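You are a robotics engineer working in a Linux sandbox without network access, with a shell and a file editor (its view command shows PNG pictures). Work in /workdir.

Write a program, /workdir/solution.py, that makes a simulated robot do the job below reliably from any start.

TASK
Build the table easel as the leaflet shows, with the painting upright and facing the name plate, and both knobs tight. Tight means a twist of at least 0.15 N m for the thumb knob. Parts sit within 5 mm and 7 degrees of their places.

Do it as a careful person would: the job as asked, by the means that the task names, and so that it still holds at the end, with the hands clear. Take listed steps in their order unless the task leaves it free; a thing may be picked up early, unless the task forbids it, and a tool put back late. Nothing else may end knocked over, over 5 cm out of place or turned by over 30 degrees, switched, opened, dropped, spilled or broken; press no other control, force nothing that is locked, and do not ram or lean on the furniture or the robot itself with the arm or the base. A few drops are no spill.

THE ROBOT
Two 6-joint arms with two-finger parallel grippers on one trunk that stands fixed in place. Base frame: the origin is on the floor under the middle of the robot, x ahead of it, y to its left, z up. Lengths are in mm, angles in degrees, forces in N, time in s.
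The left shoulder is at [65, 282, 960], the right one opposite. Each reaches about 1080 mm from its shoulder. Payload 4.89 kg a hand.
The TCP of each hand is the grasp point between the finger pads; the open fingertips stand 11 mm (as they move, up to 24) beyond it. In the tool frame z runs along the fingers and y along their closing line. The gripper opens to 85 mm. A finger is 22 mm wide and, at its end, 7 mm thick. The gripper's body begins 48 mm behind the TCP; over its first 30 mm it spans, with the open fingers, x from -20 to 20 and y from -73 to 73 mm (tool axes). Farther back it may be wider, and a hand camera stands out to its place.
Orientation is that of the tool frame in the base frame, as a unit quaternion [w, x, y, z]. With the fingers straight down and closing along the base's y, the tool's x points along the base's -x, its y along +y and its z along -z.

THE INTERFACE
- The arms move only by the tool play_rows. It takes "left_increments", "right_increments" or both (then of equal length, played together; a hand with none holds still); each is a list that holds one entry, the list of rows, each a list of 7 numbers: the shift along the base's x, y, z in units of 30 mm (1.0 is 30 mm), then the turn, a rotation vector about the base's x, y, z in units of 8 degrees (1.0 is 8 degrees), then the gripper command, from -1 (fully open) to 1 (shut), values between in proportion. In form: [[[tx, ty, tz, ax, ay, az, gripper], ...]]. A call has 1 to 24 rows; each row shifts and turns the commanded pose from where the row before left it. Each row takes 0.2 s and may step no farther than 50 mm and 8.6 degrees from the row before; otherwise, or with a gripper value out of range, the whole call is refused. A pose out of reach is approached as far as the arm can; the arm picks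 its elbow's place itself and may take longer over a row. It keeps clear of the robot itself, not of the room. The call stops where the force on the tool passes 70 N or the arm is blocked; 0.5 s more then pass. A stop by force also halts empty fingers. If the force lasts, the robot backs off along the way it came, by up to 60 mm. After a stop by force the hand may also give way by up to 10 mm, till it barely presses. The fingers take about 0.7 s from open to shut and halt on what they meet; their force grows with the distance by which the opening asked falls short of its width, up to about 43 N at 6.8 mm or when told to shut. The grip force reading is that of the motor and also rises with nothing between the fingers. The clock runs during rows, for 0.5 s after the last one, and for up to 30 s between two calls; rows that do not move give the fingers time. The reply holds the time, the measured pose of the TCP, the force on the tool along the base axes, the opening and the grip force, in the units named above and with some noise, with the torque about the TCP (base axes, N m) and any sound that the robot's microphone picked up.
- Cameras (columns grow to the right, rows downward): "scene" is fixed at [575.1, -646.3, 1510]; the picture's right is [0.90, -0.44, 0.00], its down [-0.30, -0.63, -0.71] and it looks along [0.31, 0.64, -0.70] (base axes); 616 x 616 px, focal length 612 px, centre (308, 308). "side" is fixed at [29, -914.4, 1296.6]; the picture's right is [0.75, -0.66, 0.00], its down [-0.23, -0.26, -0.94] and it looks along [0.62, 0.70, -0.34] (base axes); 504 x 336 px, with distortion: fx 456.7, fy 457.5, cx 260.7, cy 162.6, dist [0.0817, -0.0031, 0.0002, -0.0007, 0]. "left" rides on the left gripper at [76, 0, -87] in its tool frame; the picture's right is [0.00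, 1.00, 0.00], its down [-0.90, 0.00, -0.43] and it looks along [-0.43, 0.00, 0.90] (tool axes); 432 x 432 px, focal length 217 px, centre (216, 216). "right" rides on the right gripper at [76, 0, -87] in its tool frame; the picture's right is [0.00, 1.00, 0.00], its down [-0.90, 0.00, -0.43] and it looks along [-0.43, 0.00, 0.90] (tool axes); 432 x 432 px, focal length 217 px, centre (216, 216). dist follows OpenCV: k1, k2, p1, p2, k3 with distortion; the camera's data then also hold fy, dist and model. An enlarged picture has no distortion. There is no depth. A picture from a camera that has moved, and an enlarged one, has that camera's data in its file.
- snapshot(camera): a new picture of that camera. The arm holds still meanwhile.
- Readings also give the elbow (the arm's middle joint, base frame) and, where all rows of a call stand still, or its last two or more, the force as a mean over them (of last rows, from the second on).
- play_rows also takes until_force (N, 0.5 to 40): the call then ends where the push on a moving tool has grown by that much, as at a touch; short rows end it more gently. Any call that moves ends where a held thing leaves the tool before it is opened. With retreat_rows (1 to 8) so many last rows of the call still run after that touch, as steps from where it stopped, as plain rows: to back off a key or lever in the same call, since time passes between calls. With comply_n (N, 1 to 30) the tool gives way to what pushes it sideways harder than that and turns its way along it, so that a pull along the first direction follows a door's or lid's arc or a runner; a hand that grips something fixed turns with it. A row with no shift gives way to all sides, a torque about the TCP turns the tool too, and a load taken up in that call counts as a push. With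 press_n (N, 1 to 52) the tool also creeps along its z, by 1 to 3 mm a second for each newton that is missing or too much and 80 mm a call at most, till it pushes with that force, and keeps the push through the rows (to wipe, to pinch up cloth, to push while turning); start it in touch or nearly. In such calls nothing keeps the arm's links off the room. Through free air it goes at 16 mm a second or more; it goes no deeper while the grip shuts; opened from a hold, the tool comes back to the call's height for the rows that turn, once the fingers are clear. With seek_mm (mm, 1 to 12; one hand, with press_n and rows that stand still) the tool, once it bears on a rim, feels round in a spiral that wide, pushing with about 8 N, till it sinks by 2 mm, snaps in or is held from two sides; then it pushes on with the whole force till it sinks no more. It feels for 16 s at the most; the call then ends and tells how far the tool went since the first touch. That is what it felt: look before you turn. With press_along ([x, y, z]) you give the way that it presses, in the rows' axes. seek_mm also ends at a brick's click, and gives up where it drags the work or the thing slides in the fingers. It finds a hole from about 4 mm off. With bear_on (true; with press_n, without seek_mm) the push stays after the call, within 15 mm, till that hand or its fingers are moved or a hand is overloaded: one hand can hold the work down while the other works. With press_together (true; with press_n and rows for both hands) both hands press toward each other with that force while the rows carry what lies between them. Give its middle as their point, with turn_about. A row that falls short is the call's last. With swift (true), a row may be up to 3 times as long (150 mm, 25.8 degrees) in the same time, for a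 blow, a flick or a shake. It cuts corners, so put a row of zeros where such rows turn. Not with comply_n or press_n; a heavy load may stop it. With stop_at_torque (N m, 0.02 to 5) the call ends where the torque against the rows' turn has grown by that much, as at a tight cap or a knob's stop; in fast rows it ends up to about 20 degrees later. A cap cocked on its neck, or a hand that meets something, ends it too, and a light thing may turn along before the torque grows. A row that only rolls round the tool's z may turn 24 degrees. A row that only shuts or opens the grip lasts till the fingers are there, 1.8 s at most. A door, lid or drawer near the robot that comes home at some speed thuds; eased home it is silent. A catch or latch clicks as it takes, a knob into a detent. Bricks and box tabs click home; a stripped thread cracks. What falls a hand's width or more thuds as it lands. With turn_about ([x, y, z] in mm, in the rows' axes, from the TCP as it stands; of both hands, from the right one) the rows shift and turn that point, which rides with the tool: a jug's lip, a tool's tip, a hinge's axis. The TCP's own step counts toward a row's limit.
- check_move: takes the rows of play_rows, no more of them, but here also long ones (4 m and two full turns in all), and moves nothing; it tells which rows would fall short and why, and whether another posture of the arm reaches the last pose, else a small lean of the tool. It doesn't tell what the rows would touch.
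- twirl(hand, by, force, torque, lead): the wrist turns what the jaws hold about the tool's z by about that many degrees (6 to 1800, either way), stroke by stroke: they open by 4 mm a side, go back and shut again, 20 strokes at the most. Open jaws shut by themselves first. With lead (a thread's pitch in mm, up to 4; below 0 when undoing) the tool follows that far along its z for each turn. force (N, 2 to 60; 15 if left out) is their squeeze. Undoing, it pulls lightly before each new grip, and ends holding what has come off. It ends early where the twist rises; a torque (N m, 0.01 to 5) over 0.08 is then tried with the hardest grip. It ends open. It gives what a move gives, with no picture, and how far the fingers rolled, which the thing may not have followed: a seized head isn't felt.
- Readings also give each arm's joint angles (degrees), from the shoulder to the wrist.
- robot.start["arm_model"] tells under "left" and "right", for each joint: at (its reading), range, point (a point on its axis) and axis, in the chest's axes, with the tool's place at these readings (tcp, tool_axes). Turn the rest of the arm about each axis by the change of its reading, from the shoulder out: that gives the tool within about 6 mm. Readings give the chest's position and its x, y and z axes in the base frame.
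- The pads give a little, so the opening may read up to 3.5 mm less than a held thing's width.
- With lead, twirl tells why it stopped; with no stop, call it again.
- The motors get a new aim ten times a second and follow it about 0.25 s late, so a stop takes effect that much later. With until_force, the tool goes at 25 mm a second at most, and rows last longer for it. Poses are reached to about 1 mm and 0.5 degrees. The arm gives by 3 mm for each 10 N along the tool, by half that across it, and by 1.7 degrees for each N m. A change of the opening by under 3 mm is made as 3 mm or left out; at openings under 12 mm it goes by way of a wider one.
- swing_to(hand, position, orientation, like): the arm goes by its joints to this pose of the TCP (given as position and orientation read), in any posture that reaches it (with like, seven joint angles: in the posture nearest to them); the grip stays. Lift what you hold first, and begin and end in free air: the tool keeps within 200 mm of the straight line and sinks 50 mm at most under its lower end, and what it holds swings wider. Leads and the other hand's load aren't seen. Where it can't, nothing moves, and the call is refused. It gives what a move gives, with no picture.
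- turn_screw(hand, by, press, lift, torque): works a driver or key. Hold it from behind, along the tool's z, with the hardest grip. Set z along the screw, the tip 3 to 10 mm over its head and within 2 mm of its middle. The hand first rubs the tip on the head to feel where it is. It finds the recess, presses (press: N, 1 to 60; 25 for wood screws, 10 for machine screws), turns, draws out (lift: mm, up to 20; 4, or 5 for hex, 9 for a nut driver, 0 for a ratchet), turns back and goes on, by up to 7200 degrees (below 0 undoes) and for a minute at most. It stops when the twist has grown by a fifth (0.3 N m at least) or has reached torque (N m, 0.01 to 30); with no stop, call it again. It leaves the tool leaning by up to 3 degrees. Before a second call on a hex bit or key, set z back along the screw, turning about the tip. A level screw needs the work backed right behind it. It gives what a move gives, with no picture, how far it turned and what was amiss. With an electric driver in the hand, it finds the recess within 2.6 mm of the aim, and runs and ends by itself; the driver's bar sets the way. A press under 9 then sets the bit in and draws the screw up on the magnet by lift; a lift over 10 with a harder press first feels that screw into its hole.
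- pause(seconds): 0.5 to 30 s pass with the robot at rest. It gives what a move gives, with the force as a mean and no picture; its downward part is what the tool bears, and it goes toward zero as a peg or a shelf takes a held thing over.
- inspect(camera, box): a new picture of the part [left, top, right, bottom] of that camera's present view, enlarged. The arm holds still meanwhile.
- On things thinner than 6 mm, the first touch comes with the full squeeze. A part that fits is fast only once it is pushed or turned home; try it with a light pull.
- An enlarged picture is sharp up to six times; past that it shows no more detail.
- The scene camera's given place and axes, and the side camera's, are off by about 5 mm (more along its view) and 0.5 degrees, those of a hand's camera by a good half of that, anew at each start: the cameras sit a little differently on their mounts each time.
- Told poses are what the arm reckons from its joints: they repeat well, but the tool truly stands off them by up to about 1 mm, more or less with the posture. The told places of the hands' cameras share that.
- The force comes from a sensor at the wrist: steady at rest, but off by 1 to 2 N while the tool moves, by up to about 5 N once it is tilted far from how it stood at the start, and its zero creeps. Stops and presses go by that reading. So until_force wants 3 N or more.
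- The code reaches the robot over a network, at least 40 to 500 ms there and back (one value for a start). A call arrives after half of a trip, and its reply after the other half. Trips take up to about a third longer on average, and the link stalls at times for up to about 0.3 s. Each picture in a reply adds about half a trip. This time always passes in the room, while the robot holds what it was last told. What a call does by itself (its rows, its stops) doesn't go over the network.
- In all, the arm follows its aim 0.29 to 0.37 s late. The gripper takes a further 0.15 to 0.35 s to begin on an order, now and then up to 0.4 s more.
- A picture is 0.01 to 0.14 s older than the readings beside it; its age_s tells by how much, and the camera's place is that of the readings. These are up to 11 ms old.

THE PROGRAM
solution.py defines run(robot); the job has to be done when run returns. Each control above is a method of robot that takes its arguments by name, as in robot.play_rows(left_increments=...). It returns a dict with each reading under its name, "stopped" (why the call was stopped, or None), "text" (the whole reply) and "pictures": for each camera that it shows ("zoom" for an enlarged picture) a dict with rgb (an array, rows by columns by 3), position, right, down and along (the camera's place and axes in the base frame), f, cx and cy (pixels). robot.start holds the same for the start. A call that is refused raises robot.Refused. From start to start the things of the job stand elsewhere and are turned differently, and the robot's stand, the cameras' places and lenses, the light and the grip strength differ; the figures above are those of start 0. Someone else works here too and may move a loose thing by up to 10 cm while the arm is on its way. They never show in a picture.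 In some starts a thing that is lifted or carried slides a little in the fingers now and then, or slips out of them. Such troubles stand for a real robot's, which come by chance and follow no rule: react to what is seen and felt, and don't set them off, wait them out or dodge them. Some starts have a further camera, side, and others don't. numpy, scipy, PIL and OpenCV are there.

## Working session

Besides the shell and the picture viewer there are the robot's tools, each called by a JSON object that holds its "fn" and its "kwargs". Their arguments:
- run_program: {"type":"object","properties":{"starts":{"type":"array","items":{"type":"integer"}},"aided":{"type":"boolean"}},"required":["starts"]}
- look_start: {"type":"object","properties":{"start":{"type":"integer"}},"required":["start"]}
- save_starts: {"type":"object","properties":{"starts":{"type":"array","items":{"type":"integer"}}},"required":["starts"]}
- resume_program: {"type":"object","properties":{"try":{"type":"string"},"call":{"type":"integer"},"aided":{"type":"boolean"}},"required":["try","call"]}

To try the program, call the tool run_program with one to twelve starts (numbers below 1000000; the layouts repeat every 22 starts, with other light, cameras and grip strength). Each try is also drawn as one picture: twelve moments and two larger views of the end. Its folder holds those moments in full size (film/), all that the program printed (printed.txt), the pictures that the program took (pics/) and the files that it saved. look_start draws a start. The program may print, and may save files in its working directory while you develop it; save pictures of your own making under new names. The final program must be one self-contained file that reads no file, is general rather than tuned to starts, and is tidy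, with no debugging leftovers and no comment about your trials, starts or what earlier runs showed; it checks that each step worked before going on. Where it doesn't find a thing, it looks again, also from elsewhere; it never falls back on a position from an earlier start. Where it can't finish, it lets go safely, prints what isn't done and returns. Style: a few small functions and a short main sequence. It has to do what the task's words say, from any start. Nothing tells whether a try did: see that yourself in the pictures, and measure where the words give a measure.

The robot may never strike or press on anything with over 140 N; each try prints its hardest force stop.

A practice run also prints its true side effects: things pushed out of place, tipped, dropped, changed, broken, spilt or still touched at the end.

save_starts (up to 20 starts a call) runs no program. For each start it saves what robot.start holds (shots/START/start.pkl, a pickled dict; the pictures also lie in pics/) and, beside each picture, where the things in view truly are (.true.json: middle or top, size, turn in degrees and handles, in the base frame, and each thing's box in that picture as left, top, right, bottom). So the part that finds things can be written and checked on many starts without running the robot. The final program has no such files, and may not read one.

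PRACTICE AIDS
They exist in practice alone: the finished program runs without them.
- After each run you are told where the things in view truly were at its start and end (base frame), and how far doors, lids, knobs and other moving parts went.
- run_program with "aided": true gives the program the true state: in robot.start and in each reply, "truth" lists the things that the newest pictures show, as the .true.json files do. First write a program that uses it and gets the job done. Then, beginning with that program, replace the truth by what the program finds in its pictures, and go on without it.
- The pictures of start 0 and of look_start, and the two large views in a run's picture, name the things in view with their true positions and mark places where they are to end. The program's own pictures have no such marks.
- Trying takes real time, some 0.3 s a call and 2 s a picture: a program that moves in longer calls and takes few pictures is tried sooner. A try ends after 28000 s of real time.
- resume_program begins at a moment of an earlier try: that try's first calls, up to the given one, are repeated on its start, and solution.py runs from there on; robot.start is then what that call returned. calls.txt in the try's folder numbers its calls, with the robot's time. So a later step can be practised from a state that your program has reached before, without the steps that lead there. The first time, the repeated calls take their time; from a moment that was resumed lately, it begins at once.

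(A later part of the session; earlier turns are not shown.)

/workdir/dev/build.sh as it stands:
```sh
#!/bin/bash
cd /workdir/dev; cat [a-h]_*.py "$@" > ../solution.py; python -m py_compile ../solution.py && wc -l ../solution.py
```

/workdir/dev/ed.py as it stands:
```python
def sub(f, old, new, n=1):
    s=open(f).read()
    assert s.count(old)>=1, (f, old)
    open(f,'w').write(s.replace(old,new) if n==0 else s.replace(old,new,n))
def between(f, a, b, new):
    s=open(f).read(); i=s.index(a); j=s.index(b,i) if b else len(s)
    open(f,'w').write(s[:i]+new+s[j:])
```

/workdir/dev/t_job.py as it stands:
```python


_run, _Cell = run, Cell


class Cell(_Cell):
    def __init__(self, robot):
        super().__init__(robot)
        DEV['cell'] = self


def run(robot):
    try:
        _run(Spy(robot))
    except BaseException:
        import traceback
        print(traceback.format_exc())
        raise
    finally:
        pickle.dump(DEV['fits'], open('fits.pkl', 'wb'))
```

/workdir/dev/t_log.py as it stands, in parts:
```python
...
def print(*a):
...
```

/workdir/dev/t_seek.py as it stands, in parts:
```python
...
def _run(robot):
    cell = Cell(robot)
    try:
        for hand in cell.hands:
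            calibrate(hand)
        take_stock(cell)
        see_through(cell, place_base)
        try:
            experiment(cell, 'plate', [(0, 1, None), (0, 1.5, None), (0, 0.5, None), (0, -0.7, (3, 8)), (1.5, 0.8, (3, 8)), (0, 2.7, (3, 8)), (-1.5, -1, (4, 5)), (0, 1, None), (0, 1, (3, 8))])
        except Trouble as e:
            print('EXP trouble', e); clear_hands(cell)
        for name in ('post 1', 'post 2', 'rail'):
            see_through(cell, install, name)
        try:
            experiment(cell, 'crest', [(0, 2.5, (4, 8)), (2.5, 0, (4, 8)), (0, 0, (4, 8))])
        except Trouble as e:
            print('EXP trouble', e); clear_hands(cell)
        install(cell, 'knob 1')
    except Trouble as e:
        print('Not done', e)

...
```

{"fn": "run_program", "kwargs": {"starts": [150,153,154,157,158,160,125,136], "aided": true}}

```text
start 150: the program crashed; ended at 57 s after 17 calls; force stops 0; side effects: none; picture: runs/035_start150/film.png
truly, at the start (base frame, mm): easel base middle [808.0, 30.0, 755.0], turned -3.0 degrees; easel post middle [801.0, 268.0, 839.0], turned -95.0 degrees; collar middle [721.0, 350.0, 750.0], turned 96.0 degrees; easel post middle [792.0, 158.0, 839.0], turned -95.0 degrees; collar middle [904.0, 131.0, 750.0], turned -24.0 degrees; easel ledge middle [625.0, -27.0, 749.0], turned -90.0 degrees; panel painting middle [907.0, -234.0, 791.0], turned -68.0 degrees; clamp bar middle [1058.0, 183.0, 748.0], turned 81.0 degrees; top rail middle [626.0, -311.0, 746.0], turned -98.0 degrees; sun crest middle [797.0, 213.0, 787.0], turned -95.0 degrees; stamped name plate middle [842.0, -260.0, 765.0], turned -68.0 degrees; thumb knob middle [740.0, -177.0, 750.0], turned -53.0 degrees; thumb knob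 middle [733.0, -354.0, 750.0], turned 74.0 degrees; post block middle [797.0, 213.0, 753.0], turned -95.0 degrees
truly, at the end (base frame, mm): easel base middle [808.0, 30.0, 755.0], turned -3.0 degrees; easel post middle [801.0, 268.0, 839.0], turned -95.0 degrees; collar middle [721.0, 350.0, 750.0], turned 96.0 degrees; easel post middle [792.0, 158.0, 839.0], turned -95.0 degrees; collar middle [904.0, 131.0, 750.0], turned -24.0 degrees; easel ledge middle [625.0, -27.0, 749.0], turned -90.0 degrees; panel painting middle [907.0, -234.0, 791.0], turned -68.0 degrees; clamp bar middle [1058.0, 183.0, 748.0], turned 81.0 degrees; top rail middle [626.0, -311.0, 746.0], turned -98.0 degrees; sun crest middle [797.0, 213.0, 787.0], turned -95.0 degrees; stamped name plate middle [842.0, -260.0, 765.0], turned -68.0 degrees; thumb knob middle [740.0, -177.0, 750.0], turned -53.0 degrees; thumb knob middle [733.0, -354.0, 750.0], turned 74.0 degrees; post block middle [797.0, 213.0, 753.0], turned -95.0 degrees; panel block middle [875.0, -247.0, 749.0], turned -68.0 degrees
Traceback (most recent call last):
  File "solution.py", line 1924, in run
    see_through(cell, place_base)
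    ~~~~~~~~~~~^^^^^^^^^^^^^^^^^^
  File "solution.py", line 2125, in see_through
    _see(cell, step, *names)
    ~~~~^^^^^^^^^^^^^^^^^^^^
  File "solution.py", line 1905, in see_through
    return step(cell, *names)
  File "solution.py", line 1704, in place_base
    drag(cell, cell.parts['base'], site)
    ~~~~^^^^^^^^^^^^^^^^^^^^^^^^^^^^^^^^
  File "solution.py", line 2106, in drag
    return _drag(cell, part, goal)
  File "solution.py", line 1606, in drag
    take(hand, part, grip)
    ~~~~^^^^^^^^^^^^^^^^^^
  File "solution.py", line 1527, in take
    if not locate(hand, part, part.T @ grip.T):
           ~~~~~~^^^^^^^^^^^^^^^^^^^^^^^^^^^^^
  File "solution.py", line 1499, in locate
    if refit(hand.cell, part, copy(part), [hand.look(part.points(), mm + 8)], freedoms):
       ~~~~~^^^^^^^^^^^^^^^^^^^^^^^^^^^^^^^^^^^^^^^^^^^^^^^^^^^^^^^^^^^^^^^^^^^^^^^^^^^
  File "solution.py", line 1488, in refit
    found = fit(guess, views, cell.others(part), freedoms) > least
            ~~~^^^^^^^^^^^^^^^^^^^^^^^^^^^^^^^^^^^^^^^^^^^
  File "solution.py", line 2052, in fit
    print('    fit#%d [%d] t=%.0f %s %s q=%.2f moved' % (DEV['n'], DEV['calls'], DEV['cell'].readings.get('time_s', 0), caller, part.kind, q), d, r, 'err', err, t and 'yaw %.1f/%s z%s' % (heading(part.T), t['yaw'], t['foot_top_z']))
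                                                                                 ^^^^^^^^^^^^^^^^^^^^
AttributeError: 'NoneType' object has no attribute 'readings'

start 153: the program crashed; ended at 61 s after 17 calls; force stops 0; side effects: none; picture: runs/035_start153/film.png
truly, at the start (base frame, mm): easel base middle [871.0, 82.0, 755.0], turned -120.0 degrees; easel post middle [893.0, 381.0, 839.0], turned -96.0 degrees; collar middle [780.0, 308.0, 750.0], turned -154.0 degrees; easel post middle [881.0, 272.0, 839.0], turned -96.0 degrees; collar middle [797.0, 240.0, 750.0], turned 176.0 degrees; easel ledge middle [619.0, 152.0, 749.0], turned 94.0 degrees; panel painting middle [834.0, -221.0, 791.0], turned -96.0 degrees; clamp bar middle [700.0, 243.0, 748.0], turned -99.0 degrees; top rail middle [668.0, -254.0, 746.0], turned 101.0 degrees; sun crest middle [887.0, 327.0, 787.0], turned -96.0 degrees; stamped name plate middle [764.0, -214.0, 765.0], turned -96.0 degrees; thumb knob middle [714.0, -72.0, 750.0], turned 94.0 degrees; thumb knob middle [822.0, -87.0, 750.0], turned -18.0 degrees; panel block middle [799.0, -217.0, 749.0], turned -96.0 degrees; post block middle [887.0, 327.0, 753.0], turned -96.0 degrees
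truly, at the end (base frame, mm): easel base middle [871.0, 82.0, 755.0], turned -120.0 degrees; easel post middle [893.0, 381.0, 839.0], turned -96.0 degrees; collar middle [780.0, 308.0, 750.0], turned -154.0 degrees; easel post middle [881.0, 272.0, 839.0], turned -96.0 degrees; collar middle [797.0, 240.0, 750.0], turned 176.0 degrees; easel ledge middle [619.0, 152.0, 749.0], turned 94.0 degrees; panel painting middle [834.0, -221.0, 791.0], turned -96.0 degrees; clamp bar middle [700.0, 243.0, 748.0], turned -99.0 degrees; top rail middle [668.0, -254.0, 746.0], turned 101.0 degrees; sun crest middle [887.0, 327.0, 787.0], turned -96.0 degrees; stamped name plate middle [764.0, -214.0, 765.0], turned -96.0 degrees; thumb knob middle [714.0, -72.0, 750.0], turned 94.0 degrees; thumb knob middle [822.0, -87.0, 750.0], turned -18.0 degrees; panel block middle [799.0, -217.0, 749.0], turned -96.0 degrees; leaflet middle [1039.0, -299.0, 873.0], turned -92.0 degrees; post block middle [887.0, 327.0, 753.0], turned -96.0 degrees
Traceback (most recent call last):
  File "solution.py", line 1924, in run
    see_through(cell, place_base)
    ~~~~~~~~~~~^^^^^^^^^^^^^^^^^^
  File "solution.py", line 2125, in see_through
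    _see(cell, step, *names)
    ~~~~^^^^^^^^^^^^^^^^^^^^
  File "solution.py", line 1905, in see_through
    return step(cell, *names)
  File "solution.py", line 1702, in place_base
    relocate(cell, name, site, lane)
    ~~~~~~~~^^^^^^^^^^^^^^^^^^^^^^^^
  File "solution.py", line 1688, in relocate
    pick(hand, part, grip)
    ~~~~^^^^^^^^^^^^^^^^^^
  File "solution.py", line 2101, in pick
    return _pick(hand, part, grip)
  File "solution.py", line 1562, in pick
    take(hand, part, grip)
    ~~~~^^^^^^^^^^^^^^^^^^
  File "solution.py", line 1527, in take
    if not locate(hand, part, part.T @ grip.T):
           ~~~~~~^^^^^^^^^^^^^^^^^^^^^^^^^^^^^
  File "solution.py", line 1499, in locate
    if refit(hand.cell, part, copy(part), [hand.look(part.points(), mm + 8)], freedoms):
       ~~~~~^^^^^^^^^^^^^^^^^^^^^^^^^^^^^^^^^^^^^^^^^^^^^^^^^^^^^^^^^^^^^^^^^^^^^^^^^^^
  File "solution.py", line 1488, in refit
    found = fit(guess, views, cell.others(part), freedoms) > least
            ~~~^^^^^^^^^^^^^^^^^^^^^^^^^^^^^^^^^^^^^^^^^^^
  File "solution.py", line 2052, in fit
    print('    fit#%d [%d] t=%.0f %s %s q=%.2f moved' % (DEV['n'], DEV['calls'], DEV['cell'].readings.get('time_s', 0), caller, part.kind, q), d, r, 'err', err, t and 'yaw %.1f/%s z%s' % (heading(part.T), t['yaw'], t['foot_top_z']))
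                                                                                 ^^^^^^^^^^^^^^^^^^^^
AttributeError: 'NoneType' object has no attribute 'readings'

start 154: the program crashed; ended at 55 s after 17 calls; force stops 0; side effects: none; picture: runs/035_start154/film.png
truly, at the start (base frame, mm): easel base middle [882.0, 116.0, 755.0], turned 172.0 degrees; easel post middle [880.0, 378.0, 839.0], turned -78.0 degrees; collar middle [870.0, 474.0, 750.0], turned -88.0 degrees; easel post middle [903.0, 271.0, 839.0], turned -78.0 degrees; collar middle [1027.0, 270.0, 750.0], turned 158.0 degrees; easel ledge middle [695.0, 127.0, 749.0], turned -77.0 degrees; panel painting middle [789.0, -150.0, 791.0], turned -114.0 degrees; clamp bar middle [676.0, 407.0, 748.0], turned 75.0 degrees; top rail middle [805.0, -345.0, 746.0], turned 9.0 degrees; sun crest middle [892.0, 325.0, 787.0], turned -78.0 degrees; stamped name plate middle [725.0, -122.0, 765.0], turned -114.0 degrees; thumb knob middle [937.0, -51.0, 750.0], turned -79.0 degrees; thumb knob middle [633.0, -197.0, 750.0], turned -1.0 degrees; panel block middle [757.0, -136.0, 749.0], turned -114.0 degrees; post block middle [892.0, 325.0, 753.0], turned -78.0 degrees
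truly, at the end (base frame, mm): easel base middle [882.0, 116.0, 755.0], turned 172.0 degrees; easel post middle [880.0, 378.0, 839.0], turned -78.0 degrees; collar middle [870.0, 474.0, 750.0], turned -88.0 degrees; easel post middle [903.0, 271.0, 839.0], turned -78.0 degrees; collar middle [1027.0, 270.0, 750.0], turned 158.0 degrees; easel ledge middle [695.0, 127.0, 749.0], turned -77.0 degrees; panel painting middle [789.0, -150.0, 791.0], turned -114.0 degrees; clamp bar middle [676.0, 407.0, 748.0], turned 75.0 degrees; top rail middle [805.0, -345.0, 746.0], turned 9.0 degrees; sun crest middle [892.0, 325.0, 787.0], turned -78.0 degrees; stamped name plate middle [725.0, -122.0, 765.0], turned -114.0 degrees; thumb knob middle [937.0, -51.0, 750.0], turned -79.0 degrees; thumb knob middle [633.0, -197.0, 750.0], turned -1.0 degrees; panel block middle [757.0, -136.0, 749.0], turned -114.0 degrees; post block middle [892.0, 325.0, 753.0], turned -78.0 degrees
Traceback (most recent call last):
  File "solution.py", line 1924, in run
    see_through(cell, place_base)
    ~~~~~~~~~~~^^^^^^^^^^^^^^^^^^
  File "solution.py", line 2125, in see_through
    _see(cell, step, *names)
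    ~~~~^^^^^^^^^^^^^^^^^^^^
  File "solution.py", line 1905, in see_through
    return step(cell, *names)
  File "solution.py", line 1702, in place_base
    relocate(cell, name, site, lane)
    ~~~~~~~~^^^^^^^^^^^^^^^^^^^^^^^^
  File "solution.py", line 1688, in relocate
    pick(hand, part, grip)
    ~~~~^^^^^^^^^^^^^^^^^^
  File "solution.py", line 2101, in pick
    return _pick(hand, part, grip)
  File "solution.py", line 1562, in pick
    take(hand, part, grip)
    ~~~~^^^^^^^^^^^^^^^^^^
  File "solution.py", line 1527, in take
    if not locate(hand, part, part.T @ grip.T):
           ~~~~~~^^^^^^^^^^^^^^^^^^^^^^^^^^^^^
  File "solution.py", line 1499, in locate
    if refit(hand.cell, part, copy(part), [hand.look(part.points(), mm + 8)], freedoms):
       ~~~~~^^^^^^^^^^^^^^^^^^^^^^^^^^^^^^^^^^^^^^^^^^^^^^^^^^^^^^^^^^^^^^^^^^^^^^^^^^^
  File "solution.py", line 1488, in refit
    found = fit(guess, views, cell.others(part), freedoms) > least
            ~~~^^^^^^^^^^^^^^^^^^^^^^^^^^^^^^^^^^^^^^^^^^^
  File "solution.py", line 2052, in fit
    print('    fit#%d [%d] t=%.0f %s %s q=%.2f moved' % (DEV['n'], DEV['calls'], DEV['cell'].readings.get('time_s', 0), caller, part.kind, q), d, r, 'err', err, t and 'yaw %.1f/%s z%s' % (heading(part.T), t['yaw'], t['foot_top_z']))
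                                                                                 ^^^^^^^^^^^^^^^^^^^^
AttributeError: 'NoneType' object has no attribute 'readings'

start 157: the program crashed; ended at 57 s after 17 calls; force stops 0; side effects: none; picture: runs/035_start157/film.png
truly, at the start (base frame, mm): easel base middle [811.0, 48.0, 755.0], turned -77.0 degrees; easel post middle [911.0, 403.0, 839.0], turned -96.0 degrees; collar middle [713.0, 397.0, 750.0], turned -68.0 degrees; easel post middle [899.0, 294.0, 839.0], turned -96.0 degrees; collar middle [700.0, 260.0, 750.0], turned -85.0 degrees; easel ledge middle [1006.0, -1.0, 749.0], turned 100.0 degrees; panel painting middle [895.0, -189.0, 791.0], turned -90.0 degrees; clamp bar middle [825.0, 488.0, 748.0], turned 8.0 degrees; top rail middle [732.0, -206.0, 746.0], turned 110.0 degrees; sun crest middle [905.0, 348.0, 787.0], turned -96.0 degrees; stamped name plate middle [825.0, -189.0, 765.0], turned -90.0 degrees; thumb knob middle [969.0, -283.0, 750.0], turned 154.0 degrees; thumb knob middle [683.0, -399.0, 750.0], turned 11.0 degrees; panel block middle [860.0, -189.0, 749.0], turned -90.0 degrees
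truly, at the end (base frame, mm): easel base middle [811.0, 48.0, 755.0], turned -77.0 degrees; easel post middle [911.0, 403.0, 839.0], turned -96.0 degrees; collar middle [713.0, 397.0, 750.0], turned -68.0 degrees; easel post middle [899.0, 294.0, 839.0], turned -96.0 degrees; collar middle [700.0, 260.0, 750.0], turned -85.0 degrees; easel ledge middle [1006.0, -1.0, 749.0], turned 100.0 degrees; panel painting middle [895.0, -189.0, 791.0], turned -90.0 degrees; clamp bar middle [825.0, 488.0, 748.0], turned 8.0 degrees; top rail middle [732.0, -206.0, 746.0], turned 110.0 degrees; sun crest middle [905.0, 348.0, 787.0], turned -96.0 degrees; stamped name plate middle [825.0, -189.0, 765.0], turned -90.0 degrees; thumb knob middle [969.0, -283.0, 750.0], turned 154.0 degrees; thumb knob middle [683.0, -399.0, 750.0], turned 11.0 degrees; panel block middle [860.0, -189.0, 749.0], turned -90.0 degrees; leaflet middle [1181.0, -119.0, 873.0], turned -89.0 degrees; post block middle [905.0, 348.0, 753.0], turned -96.0 degrees
Traceback (most recent call last):
  File "solution.py", line 1924, in run
    see_through(cell, place_base)
    ~~~~~~~~~~~^^^^^^^^^^^^^^^^^^
  File "solution.py", line 2125, in see_through
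    _see(cell, step, *names)
    ~~~~^^^^^^^^^^^^^^^^^^^^
  File "solution.py", line 1905, in see_through
    return step(cell, *names)
  File "solution.py", line 1704, in place_base
    drag(cell, cell.parts['base'], site)
    ~~~~^^^^^^^^^^^^^^^^^^^^^^^^^^^^^^^^
  File "solution.py", line 2106, in drag
    return _drag(cell, part, goal)
  File "solution.py", line 1606, in drag
    take(hand, part, grip)
    ~~~~^^^^^^^^^^^^^^^^^^
  File "solution.py", line 1527, in take
    if not locate(hand, part, part.T @ grip.T):
           ~~~~~~^^^^^^^^^^^^^^^^^^^^^^^^^^^^^
  File "solution.py", line 1499, in locate
    if refit(hand.cell, part, copy(part), [hand.look(part.points(), mm + 8)], freedoms):
       ~~~~~^^^^^^^^^^^^^^^^^^^^^^^^^^^^^^^^^^^^^^^^^^^^^^^^^^^^^^^^^^^^^^^^^^^^^^^^^^^
  File "solution.py", line 1488, in refit
    found = fit(guess, views, cell.others(part), freedoms) > least
            ~~~^^^^^^^^^^^^^^^^^^^^^^^^^^^^^^^^^^^^^^^^^^^
  File "solution.py", line 2052, in fit
    print('    fit#%d [%d] t=%.0f %s %s q=%.2f moved' % (DEV['n'], DEV['calls'], DEV['cell'].readings.get('time_s', 0), caller, part.kind, q), d, r, 'err', err, t and 'yaw %.1f/%s z%s' % (heading(part.T), t['yaw'], t['foot_top_z']))
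                                                                                 ^^^^^^^^^^^^^^^^^^^^
AttributeError: 'NoneType' object has no attribute 'readings'

start 158: the program crashed; ended at 57 s after 17 calls; force stops 0; side effects: none; picture: runs/035_start158/film.png
truly, at the start (base frame, mm): easel base middle [916.0, 110.0, 755.0], turned 101.0 degrees; easel post middle [833.0, 411.0, 839.0], turned -75.0 degrees; collar middle [947.0, 480.0, 750.0], turned 148.0 degrees; easel post middle [861.0, 305.0, 839.0], turned -75.0 degrees; collar middle [953.0, 353.0, 750.0], turned -22.0 degrees; easel ledge middle [751.0, 100.0, 749.0], turned -107.0 degrees; panel painting middle [866.0, -118.0, 791.0], turned -62.0 degrees; clamp bar middle [692.0, 345.0, 748.0], turned 114.0 degrees; top rail middle [680.0, -212.0, 746.0], turned 98.0 degrees; sun crest middle [847.0, 358.0, 787.0], turned -75.0 degrees; stamped name plate middle [804.0, -151.0, 765.0], turned -62.0 degrees; thumb knob middle [988.0, -136.0, 750.0], turned -94.0 degrees; thumb knob middle [833.0, -302.0, 750.0], turned 171.0 degrees; panel block middle [835.0, -135.0, 749.0], turned -62.0 degrees
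truly, at the end (base frame, mm): easel base middle [916.0, 110.0, 755.0], turned 101.0 degrees; easel post middle [833.0, 411.0, 839.0], turned -75.0 degrees; collar middle [947.0, 480.0, 750.0], turned 148.0 degrees; easel post middle [861.0, 305.0, 839.0], turned -75.0 degrees; collar middle [953.0, 353.0, 750.0], turned -22.0 degrees; easel ledge middle [751.0, 100.0, 749.0], turned -107.0 degrees; panel painting middle [866.0, -118.0, 791.0], turned -62.0 degrees; clamp bar middle [692.0, 345.0, 748.0], turned 114.0 degrees; top rail middle [680.0, -212.0, 746.0], turned 98.0 degrees; sun crest middle [847.0, 358.0, 787.0], turned -75.0 degrees; stamped name plate middle [804.0, -151.0, 765.0], turned -62.0 degrees; thumb knob middle [988.0, -136.0, 750.0], turned -94.0 degrees; thumb knob middle [833.0, -302.0, 750.0], turned 171.0 degrees; panel block middle [835.0, -135.0, 749.0], turned -62.0 degrees; post block middle [847.0, 358.0, 753.0], turned -75.0 degrees
Traceback (most recent call last):
  File "solution.py", line 1924, in run
    see_through(cell, place_base)
    ~~~~~~~~~~~^^^^^^^^^^^^^^^^^^
  File "solution.py", line 2125, in see_through
    _see(cell, step, *names)
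    ~~~~^^^^^^^^^^^^^^^^^^^^
  File "solution.py", line 1905, in see_through
    return step(cell, *names)
  File "solution.py", line 1702, in place_base
    relocate(cell, name, site, lane)
    ~~~~~~~~^^^^^^^^^^^^^^^^^^^^^^^^
  File "solution.py", line 1688, in relocate
    pick(hand, part, grip)
    ~~~~^^^^^^^^^^^^^^^^^^
  File "solution.py", line 2101, in pick
    return _pick(hand, part, grip)
  File "solution.py", line 1562, in pick
    take(hand, part, grip)
    ~~~~^^^^^^^^^^^^^^^^^^
  File "solution.py", line 1527, in take
    if not locate(hand, part, part.T @ grip.T):
           ~~~~~~^^^^^^^^^^^^^^^^^^^^^^^^^^^^^
  File "solution.py", line 1499, in locate
    if refit(hand.cell, part, copy(part), [hand.look(part.points(), mm + 8)], freedoms):
       ~~~~~^^^^^^^^^^^^^^^^^^^^^^^^^^^^^^^^^^^^^^^^^^^^^^^^^^^^^^^^^^^^^^^^^^^^^^^^^^^
  File "solution.py", line 1488, in refit
    found = fit(guess, views, cell.others(part), freedoms) > least
            ~~~^^^^^^^^^^^^^^^^^^^^^^^^^^^^^^^^^^^^^^^^^^^
  File "solution.py", line 2052, in fit
    print('    fit#%d [%d] t=%.0f %s %s q=%.2f moved' % (DEV['n'], DEV['calls'], DEV['cell'].readings.get('time_s', 0), caller, part.kind, q), d, r, 'err', err, t and 'yaw %.1f/%s z%s' % (heading(part.T), t['yaw'], t['foot_top_z']))
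                                                                                 ^^^^^^^^^^^^^^^^^^^^
AttributeError: 'NoneType' object has no attribute 'readings'

start 160: the program crashed; ended at 54 s after 17 calls; force stops 0; side effects: none; picture: runs/035_start160/film.png
truly, at the start (base frame, mm): easel base middle [864.0, -64.0, 755.0], turned -83.0 degrees; easel post middle [875.0, 229.0, 839.0], turned -98.0 degrees; collar middle [969.0, -43.0, 750.0], turned 66.0 degrees; easel post middle [860.0, 120.0, 839.0], turned -98.0 degrees; collar middle [963.0, 116.0, 750.0], turned -137.0 degrees; easel ledge middle [725.0, 23.0, 749.0], turned 76.0 degrees; panel painting middle [952.0, -378.0, 791.0], turned -86.0 degrees; clamp bar middle [774.0, 275.0, 748.0], turned -102.0 degrees; top rail middle [736.0, -295.0, 746.0], turned 43.0 degrees; sun crest middle [867.0, 175.0, 787.0], turned -98.0 degrees; stamped name plate middle [883.0, -383.0, 765.0], turned -86.0 degrees; thumb knob middle [682.0, -534.0, 750.0], turned -170.0 degrees; thumb knob middle [891.0, -242.0, 750.0], turned -90.0 degrees; post block middle [867.0, 175.0, 753.0], turned -98.0 degrees; panel block middle [917.0, -380.0, 749.0], turned -86.0 degrees
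truly, at the end (base frame, mm): easel base middle [864.0, -64.0, 755.0], turned -83.0 degrees; easel post middle [875.0, 229.0, 839.0], turned -98.0 degrees; collar middle [969.0, -43.0, 750.0], turned 66.0 degrees; easel post middle [860.0, 120.0, 839.0], turned -98.0 degrees; collar middle [963.0, 116.0, 750.0], turned -137.0 degrees; easel ledge middle [725.0, 23.0, 749.0], turned 76.0 degrees; panel painting middle [952.0, -378.0, 791.0], turned -86.0 degrees; clamp bar middle [774.0, 275.0, 748.0], turned -102.0 degrees; top rail middle [736.0, -295.0, 746.0], turned 43.0 degrees; sun crest middle [867.0, 175.0, 787.0], turned -98.0 degrees; stamped name plate middle [883.0, -383.0, 765.0], turned -86.0 degrees; thumb knob middle [682.0, -534.0, 750.0], turned -170.0 degrees; thumb knob middle [891.0, -242.0, 750.0], turned -90.0 degrees; post block middle [867.0, 175.0, 753.0], turned -98.0 degrees
Traceback (most recent call last):
  File "solution.py", line 1924, in run
    see_through(cell, place_base)
    ~~~~~~~~~~~^^^^^^^^^^^^^^^^^^
  File "solution.py", line 2125, in see_through
    _see(cell, step, *names)
    ~~~~^^^^^^^^^^^^^^^^^^^^
  File "solution.py", line 1905, in see_through
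    return step(cell, *names)
  File "solution.py", line 1702, in place_base
    relocate(cell, name, site, lane)
    ~~~~~~~~^^^^^^^^^^^^^^^^^^^^^^^^
  File "solution.py", line 1688, in relocate
    pick(hand, part, grip)
    ~~~~^^^^^^^^^^^^^^^^^^
  File "solution.py", line 2101, in pick
    return _pick(hand, part, grip)
  File "solution.py", line 1562, in pick
    take(hand, part, grip)
    ~~~~^^^^^^^^^^^^^^^^^^
  File "solution.py", line 1527, in take
    if not locate(hand, part, part.T @ grip.T):
           ~~~~~~^^^^^^^^^^^^^^^^^^^^^^^^^^^^^
  File "solution.py", line 1499, in locate
    if refit(hand.cell, part, copy(part), [hand.look(part.points(), mm + 8)], freedoms):
       ~~~~~^^^^^^^^^^^^^^^^^^^^^^^^^^^^^^^^^^^^^^^^^^^^^^^^^^^^^^^^^^^^^^^^^^^^^^^^^^^
  File "solution.py", line 1488, in refit
    found = fit(guess, views, cell.others(part), freedoms) > least
            ~~~^^^^^^^^^^^^^^^^^^^^^^^^^^^^^^^^^^^^^^^^^^^
  File "solution.py", line 2052, in fit
    print('    fit#%d [%d] t=%.0f %s %s q=%.2f moved' % (DEV['n'], DEV['calls'], DEV['cell'].readings.get('time_s', 0), caller, part.kind, q), d, r, 'err', err, t and 'yaw %.1f/%s z%s' % (heading(part.T), t['yaw'], t['foot_top_z']))
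                                                                                 ^^^^^^^^^^^^^^^^^^^^
AttributeError: 'NoneType' object has no attribute 'readings'

start 125: the program crashed; ended at 58 s after 17 calls; force stops 0; side effects: none; picture: runs/035_start125/film.png
truly, at the start (base frame, mm): easel base middle [893.0, -42.0, 755.0], turned -10.0 degrees; easel post middle [880.0, 248.0, 839.0], turned -122.0 degrees; collar middle [863.0, 325.0, 750.0], turned 116.0 degrees; easel post middle [822.0, 155.0, 839.0], turned -122.0 degrees; collar middle [850.0, 78.0, 750.0], turned 48.0 degrees; easel ledge middle [768.0, -158.0, 749.0], turned -179.0 degrees; panel painting middle [882.0, -396.0, 791.0], turned -111.0 degrees; clamp bar middle [679.0, 222.0, 748.0], turned 55.0 degrees; top rail middle [668.0, -389.0, 746.0], turned -91.0 degrees; sun crest middle [851.0, 202.0, 787.0], turned -122.0 degrees; stamped name plate middle [817.0, -370.0, 765.0], turned -111.0 degrees; thumb knob middle [730.0, -394.0, 750.0], turned -36.0 degrees; thumb knob middle [746.0, -247.0, 750.0], turned 150.0 degrees; post block middle [851.0, 202.0, 753.0], turned -122.0 degrees
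truly, at the end (base frame, mm): easel base middle [893.0, -42.0, 755.0], turned -10.0 degrees; easel post middle [880.0, 248.0, 839.0], turned -122.0 degrees; collar middle [863.0, 325.0, 750.0], turned 116.0 degrees; easel post middle [822.0, 155.0, 839.0], turned -122.0 degrees; collar middle [850.0, 78.0, 750.0], turned 48.0 degrees; easel ledge middle [768.0, -158.0, 749.0], turned -179.0 degrees; panel painting middle [882.0, -396.0, 791.0], turned -111.0 degrees; clamp bar middle [679.0, 222.0, 748.0], turned 55.0 degrees; top rail middle [668.0, -389.0, 746.0], turned -91.0 degrees; sun crest middle [851.0, 202.0, 787.0], turned -122.0 degrees; stamped name plate middle [817.0, -370.0, 765.0], turned -111.0 degrees; thumb knob middle [730.0, -394.0, 750.0], turned -36.0 degrees; thumb knob middle [746.0, -247.0, 750.0], turned 150.0 degrees; post block middle [851.0, 202.0, 753.0], turned -122.0 degrees; panel block middle [850.0, -383.0, 749.0], turned -111.0 degrees; leaflet middle [1050.0, -407.0, 873.0], turned -92.0 degrees
Traceback (most recent call last):
  File "solution.py", line 1924, in run
    see_through(cell, place_base)
    ~~~~~~~~~~~^^^^^^^^^^^^^^^^^^
  File "solution.py", line 2125, in see_through
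    _see(cell, step, *names)
    ~~~~^^^^^^^^^^^^^^^^^^^^
  File "solution.py", line 1905, in see_through
    return step(cell, *names)
  File "solution.py", line 1704, in place_base
    drag(cell, cell.parts['base'], site)
    ~~~~^^^^^^^^^^^^^^^^^^^^^^^^^^^^^^^^
  File "solution.py", line 2106, in drag
    return _drag(cell, part, goal)
  File "solution.py", line 1606, in drag
    take(hand, part, grip)
    ~~~~^^^^^^^^^^^^^^^^^^
  File "solution.py", line 1527, in take
    if not locate(hand, part, part.T @ grip.T):
           ~~~~~~^^^^^^^^^^^^^^^^^^^^^^^^^^^^^
  File "solution.py", line 1499, in locate
    if refit(hand.cell, part, copy(part), [hand.look(part.points(), mm + 8)], freedoms):
       ~~~~~^^^^^^^^^^^^^^^^^^^^^^^^^^^^^^^^^^^^^^^^^^^^^^^^^^^^^^^^^^^^^^^^^^^^^^^^^^^
  File "solution.py", line 1488, in refit
    found = fit(guess, views, cell.others(part), freedoms) > least
            ~~~^^^^^^^^^^^^^^^^^^^^^^^^^^^^^^^^^^^^^^^^^^^
  File "solution.py", line 2052, in fit
    print('    fit#%d [%d] t=%.0f %s %s q=%.2f moved' % (DEV['n'], DEV['calls'], DEV['cell'].readings.get('time_s', 0), caller, part.kind, q), d, r, 'err', err, t and 'yaw %.1f/%s z%s' % (heading(part.T), t['yaw'], t['foot_top_z']))
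                                                                                 ^^^^^^^^^^^^^^^^^^^^
AttributeError: 'NoneType' object has no attribute 'readings'

start 136: the program crashed; ended at 60 s after 17 calls; force stops 0; side effects: none; picture: runs/035_start136/film.png
truly, at the start (base frame, mm): easel base middle [916.0, 110.0, 755.0], turned 101.0 degrees; easel post middle [833.0, 411.0, 839.0], turned -75.0 degrees; collar middle [947.0, 480.0, 750.0], turned 148.0 degrees; easel post middle [861.0, 305.0, 839.0], turned -75.0 degrees; collar middle [953.0, 353.0, 750.0], turned -22.0 degrees; easel ledge middle [751.0, 100.0, 749.0], turned -107.0 degrees; panel painting middle [866.0, -118.0, 791.0], turned -62.0 degrees; clamp bar middle [692.0, 345.0, 748.0], turned 114.0 degrees; top rail middle [680.0, -212.0, 746.0], turned 98.0 degrees; sun crest middle [847.0, 358.0, 787.0], turned -75.0 degrees; stamped name plate middle [804.0, -151.0, 765.0], turned -62.0 degrees; thumb knob middle [988.0, -136.0, 750.0], turned -94.0 degrees; thumb knob middle [833.0, -302.0, 750.0], turned 171.0 degrees; panel block middle [835.0, -135.0, 749.0], turned -62.0 degrees
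truly, at the end (base frame, mm): easel base middle [916.0, 110.0, 755.0], turned 101.0 degrees; easel post middle [833.0, 411.0, 839.0], turned -75.0 degrees; collar middle [947.0, 480.0, 750.0], turned 148.0 degrees; easel post middle [861.0, 305.0, 839.0], turned -75.0 degrees; collar middle [953.0, 353.0, 750.0], turned -22.0 degrees; easel ledge middle [751.0, 100.0, 749.0], turned -107.0 degrees; panel painting middle [866.0, -118.0, 791.0], turned -62.0 degrees; clamp bar middle [692.0, 345.0, 748.0], turned 114.0 degrees; top rail middle [680.0, -212.0, 746.0], turned 98.0 degrees; sun crest middle [847.0, 358.0, 787.0], turned -75.0 degrees; stamped name plate middle [804.0, -151.0, 765.0], turned -62.0 degrees; thumb knob middle [988.0, -136.0, 750.0], turned -94.0 degrees; thumb knob middle [833.0, -302.0, 750.0], turned 171.0 degrees; panel block middle [835.0, -135.0, 749.0], turned -62.0 degrees; post block middle [847.0, 358.0, 753.0], turned -75.0 degrees
Traceback (most recent call last):
  File "solution.py", line 1924, in run
    see_through(cell, place_base)
    ~~~~~~~~~~~^^^^^^^^^^^^^^^^^^
  File "solution.py", line 2125, in see_through
    _see(cell, step, *names)
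    ~~~~^^^^^^^^^^^^^^^^^^^^
  File "solution.py", line 1905, in see_through
    return step(cell, *names)
  File "solution.py", line 1702, in place_base
    relocate(cell, name, site, lane)
    ~~~~~~~~^^^^^^^^^^^^^^^^^^^^^^^^
  File "solution.py", line 1688, in relocate
    pick(hand, part, grip)
    ~~~~^^^^^^^^^^^^^^^^^^
  File "solution.py", line 2101, in pick
    return _pick(hand, part, grip)
  File "solution.py", line 1562, in pick
    take(hand, part, grip)
    ~~~~^^^^^^^^^^^^^^^^^^
  File "solution.py", line 1527, in take
    if not locate(hand, part, part.T @ grip.T):
           ~~~~~~^^^^^^^^^^^^^^^^^^^^^^^^^^^^^
  File "solution.py", line 1499, in locate
    if refit(hand.cell, part, copy(part), [hand.look(part.points(), mm + 8)], freedoms):
       ~~~~~^^^^^^^^^^^^^^^^^^^^^^^^^^^^^^^^^^^^^^^^^^^^^^^^^^^^^^^^^^^^^^^^^^^^^^^^^^^
  File "solution.py", line 1488, in refit
    found = fit(guess, views, cell.others(part), freedoms) > least
            ~~~^^^^^^^^^^^^^^^^^^^^^^^^^^^^^^^^^^^^^^^^^^^
  File "solution.py", line 2052, in fit
    print('    fit#%d [%d] t=%.0f %s %s q=%.2f moved' % (DEV['n'], DEV['calls'], DEV['cell'].readings.get('time_s', 0), caller, part.kind, q), d, r, 'err', err, t and 'yaw %.1f/%s z%s' % (heading(part.T), t['yaw'], t['foot_top_z']))
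                                                                                 ^^^^^^^^^^^^^^^^^^^^
AttributeError: 'NoneType' object has no attribute 'readings'
```

```bash
cd /workdir/dev; sed -i "s/^    except Trouble as e:\n        print('Not done', e)//" t_seek.py; python - <<'E'
from ed import *
sub('t_seek.py',"""    except Trouble as e:
        print('Not done', e)""","""    except (Trouble, SystemError) as e:
        print('Not done', e)""")
E
./build.sh t_truth.py t_log.py t_job.py t_seek.py; cat t_job.py | tail -12; grep -n "^_run\|_run(" ../solution.py
```

```text
2279 ../solution.py
        DEV['cell'] = self


def run(robot):
    try:
        _run(Spy(robot))
    except BaseException:
        import traceback
        print(traceback.format_exc())
        raise
    finally:
        pickle.dump(DEV['fits'], open('fits.pkl', 'wb'))
2189:_run, _Cell = run, Cell
2200:        _run(Spy(robot))
2258:def _run(robot):
```

{"fn": "run_program", "kwargs": {"starts": [150,153,154,157,158,160,125], "aided": true}}

```text
start 150: the program ran to its end; ended at 607 s after 360 calls; force stops 0; side effects: easel knob0 is still touched; picture: runs/036_start150/film.png
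truly, at the start (base frame, mm): easel base middle [808.0, 30.0, 755.0], turned -3.0 degrees; easel post middle [801.0, 268.0, 839.0], turned -95.0 degrees; collar middle [721.0, 350.0, 750.0], turned 96.0 degrees; easel post middle [792.0, 158.0, 839.0], turned -95.0 degrees; collar middle [904.0, 131.0, 750.0], turned -24.0 degrees; easel ledge middle [625.0, -27.0, 749.0], turned -90.0 degrees; panel painting middle [907.0, -234.0, 791.0], turned -68.0 degrees; clamp bar middle [1058.0, 183.0, 748.0], turned 81.0 degrees; top rail middle [626.0, -311.0, 746.0], turned -98.0 degrees; sun crest middle [797.0, 213.0, 787.0], turned -95.0 degrees; stamped name plate middle [842.0, -260.0, 765.0], turned -68.0 degrees; thumb knob middle [740.0, -177.0, 750.0], turned -53.0 degrees; thumb knob middle [733.0, -354.0, 750.0], turned 74.0 degrees; post block middle [797.0, 213.0, 753.0], turned -95.0 degrees
truly, at the end (base frame, mm): easel base middle [779.0, -7.0, 755.0], turned -64.0 degrees; easel post middle [748.0, 74.0, 839.0], turned -154.0 degrees; collar middle [721.0, 350.0, 750.0], turned 96.0 degrees; easel post middle [824.0, -84.0, 839.0], turned -154.0 degrees; collar middle [904.0, 131.0, 750.0], turned -24.0 degrees; easel ledge middle [625.0, -27.0, 749.0], turned -90.0 degrees; panel painting middle [907.0, -234.0, 791.0], turned -68.0 degrees; clamp bar middle [1058.0, 183.0, 748.0], turned 81.0 degrees; top rail middle [786.0, -5.0, 918.0], turned 116.0 degrees; sun crest middle [787.0, -5.0, 945.0], turned -64.0 degrees; stamped name plate middle [746.0, -23.0, 777.0], turned -64.0 degrees; thumb knob middle [823.0, -84.0, 943.0], turned -129.0 degrees; thumb knob middle [733.0, -354.0, 750.0], turned 74.0 degrees; panel block middle [875.0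, -247.0, 749.0], turned -68.0 degrees; leaflet middle [1113.0, -177.0, 873.0], turned -91.0 degrees; post block middle [797.0, 213.0, 753.0], turned -95.0 degrees
Not done harness ends here

start 153: the program ran to its end; ended at 735 s after 390 calls; force stops 0; side effects: easel knob1 is still touched; picture: runs/036_start153/film.png
truly, at the start (base frame, mm): easel base middle [871.0, 82.0, 755.0], turned -120.0 degrees; easel post middle [893.0, 381.0, 839.0], turned -96.0 degrees; collar middle [780.0, 308.0, 750.0], turned -154.0 degrees; easel post middle [881.0, 272.0, 839.0], turned -96.0 degrees; collar middle [797.0, 240.0, 750.0], turned 176.0 degrees; easel ledge middle [619.0, 152.0, 749.0], turned 94.0 degrees; panel painting middle [834.0, -221.0, 791.0], turned -96.0 degrees; clamp bar middle [700.0, 243.0, 748.0], turned -99.0 degrees; top rail middle [668.0, -254.0, 746.0], turned 101.0 degrees; sun crest middle [887.0, 327.0, 787.0], turned -96.0 degrees; stamped name plate middle [764.0, -214.0, 765.0], turned -96.0 degrees; thumb knob middle [714.0, -72.0, 750.0], turned 94.0 degrees; thumb knob middle [822.0, -87.0, 750.0], turned -18.0 degrees; panel block middle [799.0, -217.0, 749.0], turned -96.0 degrees; post block middle [887.0, 327.0, 753.0], turned -96.0 degrees
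truly, at the end (base frame, mm): easel base middle [726.0, -1.0, 755.0], turned -142.0 degrees; easel post middle [662.0, -60.0, 839.0], turned -142.0 degrees; collar middle [780.0, 308.0, 750.0], turned -154.0 degrees; easel post middle [800.0, 48.0, 839.0], turned -142.0 degrees; collar middle [797.0, 240.0, 750.0], turned 176.0 degrees; easel ledge middle [619.0, 152.0, 749.0], turned 94.0 degrees; panel painting middle [834.0, -221.0, 791.0], turned -96.0 degrees; clamp bar middle [700.0, 243.0, 748.0], turned -99.0 degrees; top rail middle [730.0, -6.0, 918.0], turned -142.0 degrees; sun crest middle [730.0, -5.0, 945.0], turned -142.0 degrees; stamped name plate middle [704.0, 29.0, 777.0], turned -142.0 degrees; thumb knob middle [700.0, -150.0, 750.0], turned 106.0 degrees; thumb knob middle [656.0, -67.0, 941.0], turned 28.0 degrees; panel block middle [799.0, -217.0, 749.0], turned -96.0 degrees
Not done harness ends here

start 154: the program ran to its end; ended at 873 s after 528 calls; force stops 0; side effects: easel knob1 is still touched; picture: runs/036_start154/film.png
truly, at the start (base frame, mm): easel base middle [882.0, 116.0, 755.0], turned 172.0 degrees; easel post middle [880.0, 378.0, 839.0], turned -78.0 degrees; collar middle [870.0, 474.0, 750.0], turned -88.0 degrees; easel post middle [903.0, 271.0, 839.0], turned -78.0 degrees; collar middle [1027.0, 270.0, 750.0], turned 158.0 degrees; easel ledge middle [695.0, 127.0, 749.0], turned -77.0 degrees; panel painting middle [789.0, -150.0, 791.0], turned -114.0 degrees; clamp bar middle [676.0, 407.0, 748.0], turned 75.0 degrees; top rail middle [805.0, -345.0, 746.0], turned 9.0 degrees; sun crest middle [892.0, 325.0, 787.0], turned -78.0 degrees; stamped name plate middle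 [725.0, -122.0, 765.0], turned -114.0 degrees; thumb knob middle [937.0, -51.0, 750.0], turned -79.0 degrees; thumb knob middle [633.0, -197.0, 750.0], turned -1.0 degrees; panel block middle [757.0, -136.0, 749.0], turned -114.0 degrees; post block middle [892.0, 325.0, 753.0], turned -78.0 degrees
truly, at the end (base frame, mm): easel base middle [723.0, 93.0, 755.0], turned 125.0 degrees; easel post middle [767.0, 17.0, 839.0], turned -145.0 degrees; collar middle [870.0, 474.0, 750.0], turned -88.0 degrees; easel post middle [667.0, 161.0, 839.0], turned -145.0 degrees; collar middle [1027.0, 270.0, 750.0], turned 158.0 degrees; easel ledge middle [775.0, 349.0, 749.0], turned -90.0 degrees; panel painting middle [789.0, -150.0, 791.0], turned -114.0 degrees; clamp bar middle [676.0, 407.0, 748.0], turned 75.0 degrees; top rail middle [717.0, 90.0, 918.0], turned -55.0 degrees; sun crest middle [717.0, 90.0, 945.0], turned -55.0 degrees; stamped name plate middle [753.0, 114.0, 777.0], turned 125.0 degrees; thumb knob middle [937.0, -51.0, 750.0], turned -79.0 degrees; thumb knob middle [688.0, 132.0, 936.0], turned -32.0 degrees; panel block middle [757.0, -136.0, 749.0], turned -114.0 degrees; post block middle [892.0, 325.0, 753.0], turned -78.0 degrees
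Not done time limit of the harness

start 157: the program ran to its end; ended at 523 s after 306 calls; force stops 0; side effects: easel knob1 is still touched; picture: runs/036_start157/film.png
truly, at the start (base frame, mm): easel base middle [811.0, 48.0, 755.0], turned -77.0 degrees; easel post middle [911.0, 403.0, 839.0], turned -96.0 degrees; collar middle [713.0, 397.0, 750.0], turned -68.0 degrees; easel post middle [899.0, 294.0, 839.0], turned -96.0 degrees; collar middle [700.0, 260.0, 750.0], turned -85.0 degrees; easel ledge middle [1006.0, -1.0, 749.0], turned 100.0 degrees; panel painting middle [895.0, -189.0, 791.0], turned -90.0 degrees; clamp bar middle [825.0, 488.0, 748.0], turned 8.0 degrees; top rail middle [732.0, -206.0, 746.0], turned 110.0 degrees; sun crest middle [905.0, 348.0, 787.0], turned -96.0 degrees; stamped name plate middle [825.0, -189.0, 765.0], turned -90.0 degrees; thumb knob middle [969.0, -283.0, 750.0], turned 154.0 degrees; thumb knob middle [683.0, -399.0, 750.0], turned 11.0 degrees; panel block middle [860.0, -189.0, 749.0], turned -90.0 degrees
truly, at the end (base frame, mm): easel base middle [738.0, 31.0, 755.0], turned -63.0 degrees; easel post middle [783.0, -44.0, 839.0], turned -153.0 degrees; collar middle [713.0, 397.0, 750.0], turned -68.0 degrees; easel post middle [704.0, 112.0, 839.0], turned -63.0 degrees; collar middle [700.0, 260.0, 750.0], turned -85.0 degrees; easel ledge middle [1006.0, -1.0, 749.0], turned 100.0 degrees; panel painting middle [895.0, -189.0, 791.0], turned -90.0 degrees; clamp bar middle [825.0, 488.0, 748.0], turned 8.0 degrees; top rail middle [744.0, 34.0, 918.0], turned 116.0 degrees; sun crest middle [744.0, 35.0, 945.0], turned 118.0 degrees; stamped name plate middle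 [705.0, 13.0, 777.0], turned -63.0 degrees; thumb knob middle [969.0, -283.0, 750.0], turned 154.0 degrees; thumb knob middle [812.0, -44.0, 1003.0], turned -43.0 degrees; panel block middle [860.0, -189.0, 749.0], turned -90.0 degrees; leaflet middle [1181.0, -119.0, 873.0], turned -89.0 degrees
Not done the knob 1 does not go in

start 158: the program ran to its end; ended at 591 s after 345 calls; force stops 0; side effects: easel knob0 is still touched; picture: runs/036_start158/film.png
truly, at the start (base frame, mm): easel base middle [916.0, 110.0, 755.0], turned 101.0 degrees; easel post middle [833.0, 411.0, 839.0], turned -75.0 degrees; collar middle [947.0, 480.0, 750.0], turned 148.0 degrees; easel post middle [861.0, 305.0, 839.0], turned -75.0 degrees; collar middle [953.0, 353.0, 750.0], turned -22.0 degrees; easel ledge middle [751.0, 100.0, 749.0], turned -107.0 degrees; panel painting middle [866.0, -118.0, 791.0], turned -62.0 degrees; clamp bar middle [692.0, 345.0, 748.0], turned 114.0 degrees; top rail middle [680.0, -212.0, 746.0], turned 98.0 degrees; sun crest middle [847.0, 358.0, 787.0], turned -75.0 degrees; stamped name plate middle [804.0, -151.0, 765.0], turned -62.0 degrees; thumb knob middle [988.0, -136.0, 750.0], turned -94.0 degrees; thumb knob middle [833.0, -302.0, 750.0], turned 171.0 degrees; panel block middle [835.0, -135.0, 749.0], turned -62.0 degrees
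truly, at the end (base frame, mm): easel base middle [722.0, 90.0, 755.0], turned 129.0 degrees; easel post middle [662.0, 155.0, 839.0], turned -141.0 degrees; collar middle [947.0, 480.0, 750.0], turned 148.0 degrees; easel post middle [772.0, 18.0, 839.0], turned -141.0 degrees; collar middle [953.0, 353.0, 750.0], turned -22.0 degrees; easel ledge middle [750.0, 477.0, 749.0], turned -90.0 degrees; panel painting middle [866.0, -118.0, 791.0], turned -62.0 degrees; clamp bar middle [671.0, 417.0, 748.0], turned 115.0 degrees; top rail middle [717.0, 87.0, 918.0], turned 129.0 degrees; sun crest middle [717.0, 88.0, 945.0], turned -51.0 degrees; stamped name plate middle [751.0, 114.0, 777.0], turned 130.0 degrees; thumb knob middle [657.0, 161.0, 941.0], turned -156.0 degrees; thumb knob middle [833.0, -302.0, 750.0], turned 171.0 degrees; post block middle [847.0, 358.0, 753.0], turned -75.0 degrees; panel block middle [835.0, -135.0, 749.0], turned -62.0 degrees
Trying again: the fingers missed the base.
Not done harness ends here

start 160: the program ran to its end; ended at 886 s after 519 calls; force stops 0; side effects: easel knob0 is still touched; picture: runs/036_start160/film.png
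truly, at the start (base frame, mm): easel base middle [864.0, -64.0, 755.0], turned -83.0 degrees; easel post middle [875.0, 229.0, 839.0], turned -98.0 degrees; collar middle [969.0, -43.0, 750.0], turned 66.0 degrees; easel post middle [860.0, 120.0, 839.0], turned -98.0 degrees; collar middle [963.0, 116.0, 750.0], turned -137.0 degrees; easel ledge middle [725.0, 23.0, 749.0], turned 76.0 degrees; panel painting middle [952.0, -378.0, 791.0], turned -86.0 degrees; clamp bar middle [774.0, 275.0, 748.0], turned -102.0 degrees; top rail middle [736.0, -295.0, 746.0], turned 43.0 degrees; sun crest middle [867.0, 175.0, 787.0], turned -98.0 degrees; stamped name plate middle [883.0, -383.0, 765.0], turned -86.0 degrees; thumb knob middle [682.0, -534.0, 750.0], turned -170.0 degrees; thumb knob middle [891.0, -242.0, 750.0], turned -90.0 degrees; post block middle [867.0, 175.0, 753.0], turned -98.0 degrees; panel block middle [917.0, -380.0, 749.0], turned -86.0 degrees
truly, at the end (base frame, mm): easel base middle [722.0, -8.0, 755.0], turned -85.0 degrees; easel post middle [737.0, -95.0, 839.0], turned -85.0 degrees; collar middle [969.0, -43.0, 750.0], turned 66.0 degrees; easel post middle [721.0, 80.0, 839.0], turned -85.0 degrees; collar middle [963.0, 116.0, 750.0], turned -137.0 degrees; easel ledge middle [675.0, 250.0, 749.0], turned 90.0 degrees; panel painting middle [952.0, -378.0, 791.0], turned -86.0 degrees; clamp bar middle [774.0, 275.0, 748.0], turned -102.0 degrees; top rail middle [730.0, -6.0, 918.0], turned 95.0 degrees; sun crest middle [730.0, -7.0, 945.0], turned -85.0 degrees; stamped name plate middle [685.0, -11.0, 777.0], turned -85.0 degrees; thumb knob middle [740.0, -95.0, 949.0], turned -23.0 degrees; thumb knob middle [891.0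, -242.0, 750.0], turned -90.0 degrees; post block middle [867.0, 175.0, 753.0], turned -98.0 degrees; panel block middle [917.0, -380.0, 749.0], turned -86.0 degrees
Not done time limit of the harness

start 125: the program ran to its end; ended at 596 s after 376 calls; force stops 0; side effects: easel knob1 is still touched; picture: runs/036_start125/film.png
truly, at the start (base frame, mm): easel base middle [893.0, -42.0, 755.0], turned -10.0 degrees; easel post middle [880.0, 248.0, 839.0], turned -122.0 degrees; collar middle [863.0, 325.0, 750.0], turned 116.0 degrees; easel post middle [822.0, 155.0, 839.0], turned -122.0 degrees; collar middle [850.0, 78.0, 750.0], turned 48.0 degrees; easel ledge middle [768.0, -158.0, 749.0], turned -179.0 degrees; panel painting middle [882.0, -396.0, 791.0], turned -111.0 degrees; clamp bar middle [679.0, 222.0, 748.0], turned 55.0 degrees; top rail middle [668.0, -389.0, 746.0], turned -91.0 degrees; sun crest middle [851.0, 202.0, 787.0], turned -122.0 degrees; stamped name plate middle [817.0, -370.0, 765.0], turned -111.0 degrees; thumb knob middle [730.0, -394.0, 750.0], turned -36.0 degrees; thumb knob middle [746.0, -247.0, 750.0], turned 150.0 degrees; post block middle [851.0, 202.0, 753.0], turned -122.0 degrees
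truly, at the end (base frame, mm): easel base middle [707.0, -25.0, 755.0], turned -17.0 degrees; easel post middle [625.0, 7.0, 839.0], turned -107.0 degrees; collar middle [863.0, 325.0, 750.0], turned 116.0 degrees; easel post middle [794.0, -44.0, 839.0], turned -107.0 degrees; collar middle [850.0, 78.0, 750.0], turned 48.0 degrees; easel ledge middle [768.0, -158.0, 749.0], turned -179.0 degrees; panel painting middle [882.0, -396.0, 791.0], turned -111.0 degrees; clamp bar middle [679.0, 222.0, 748.0], turned 55.0 degrees; top rail middle [711.0, -18.0, 918.0], turned -17.0 degrees; sun crest middle [711.0, -17.0, 945.0], turned 163.0 degrees; stamped name plate middle [697.0, -61.0, 777.0], turned -17.0 degrees; thumb knob middle [730.0, -394.0, 750.0], turned -36.0 degrees; thumb knob middle [804.0, -47.0, 941.0], turned 153.0 degrees; post block middle [851.0, 202.0, 753.0], turned -122.0 degrees; panel block middle [850.0, -383.0, 749.0], turned -111.0 degrees
Not done harness ends here
```

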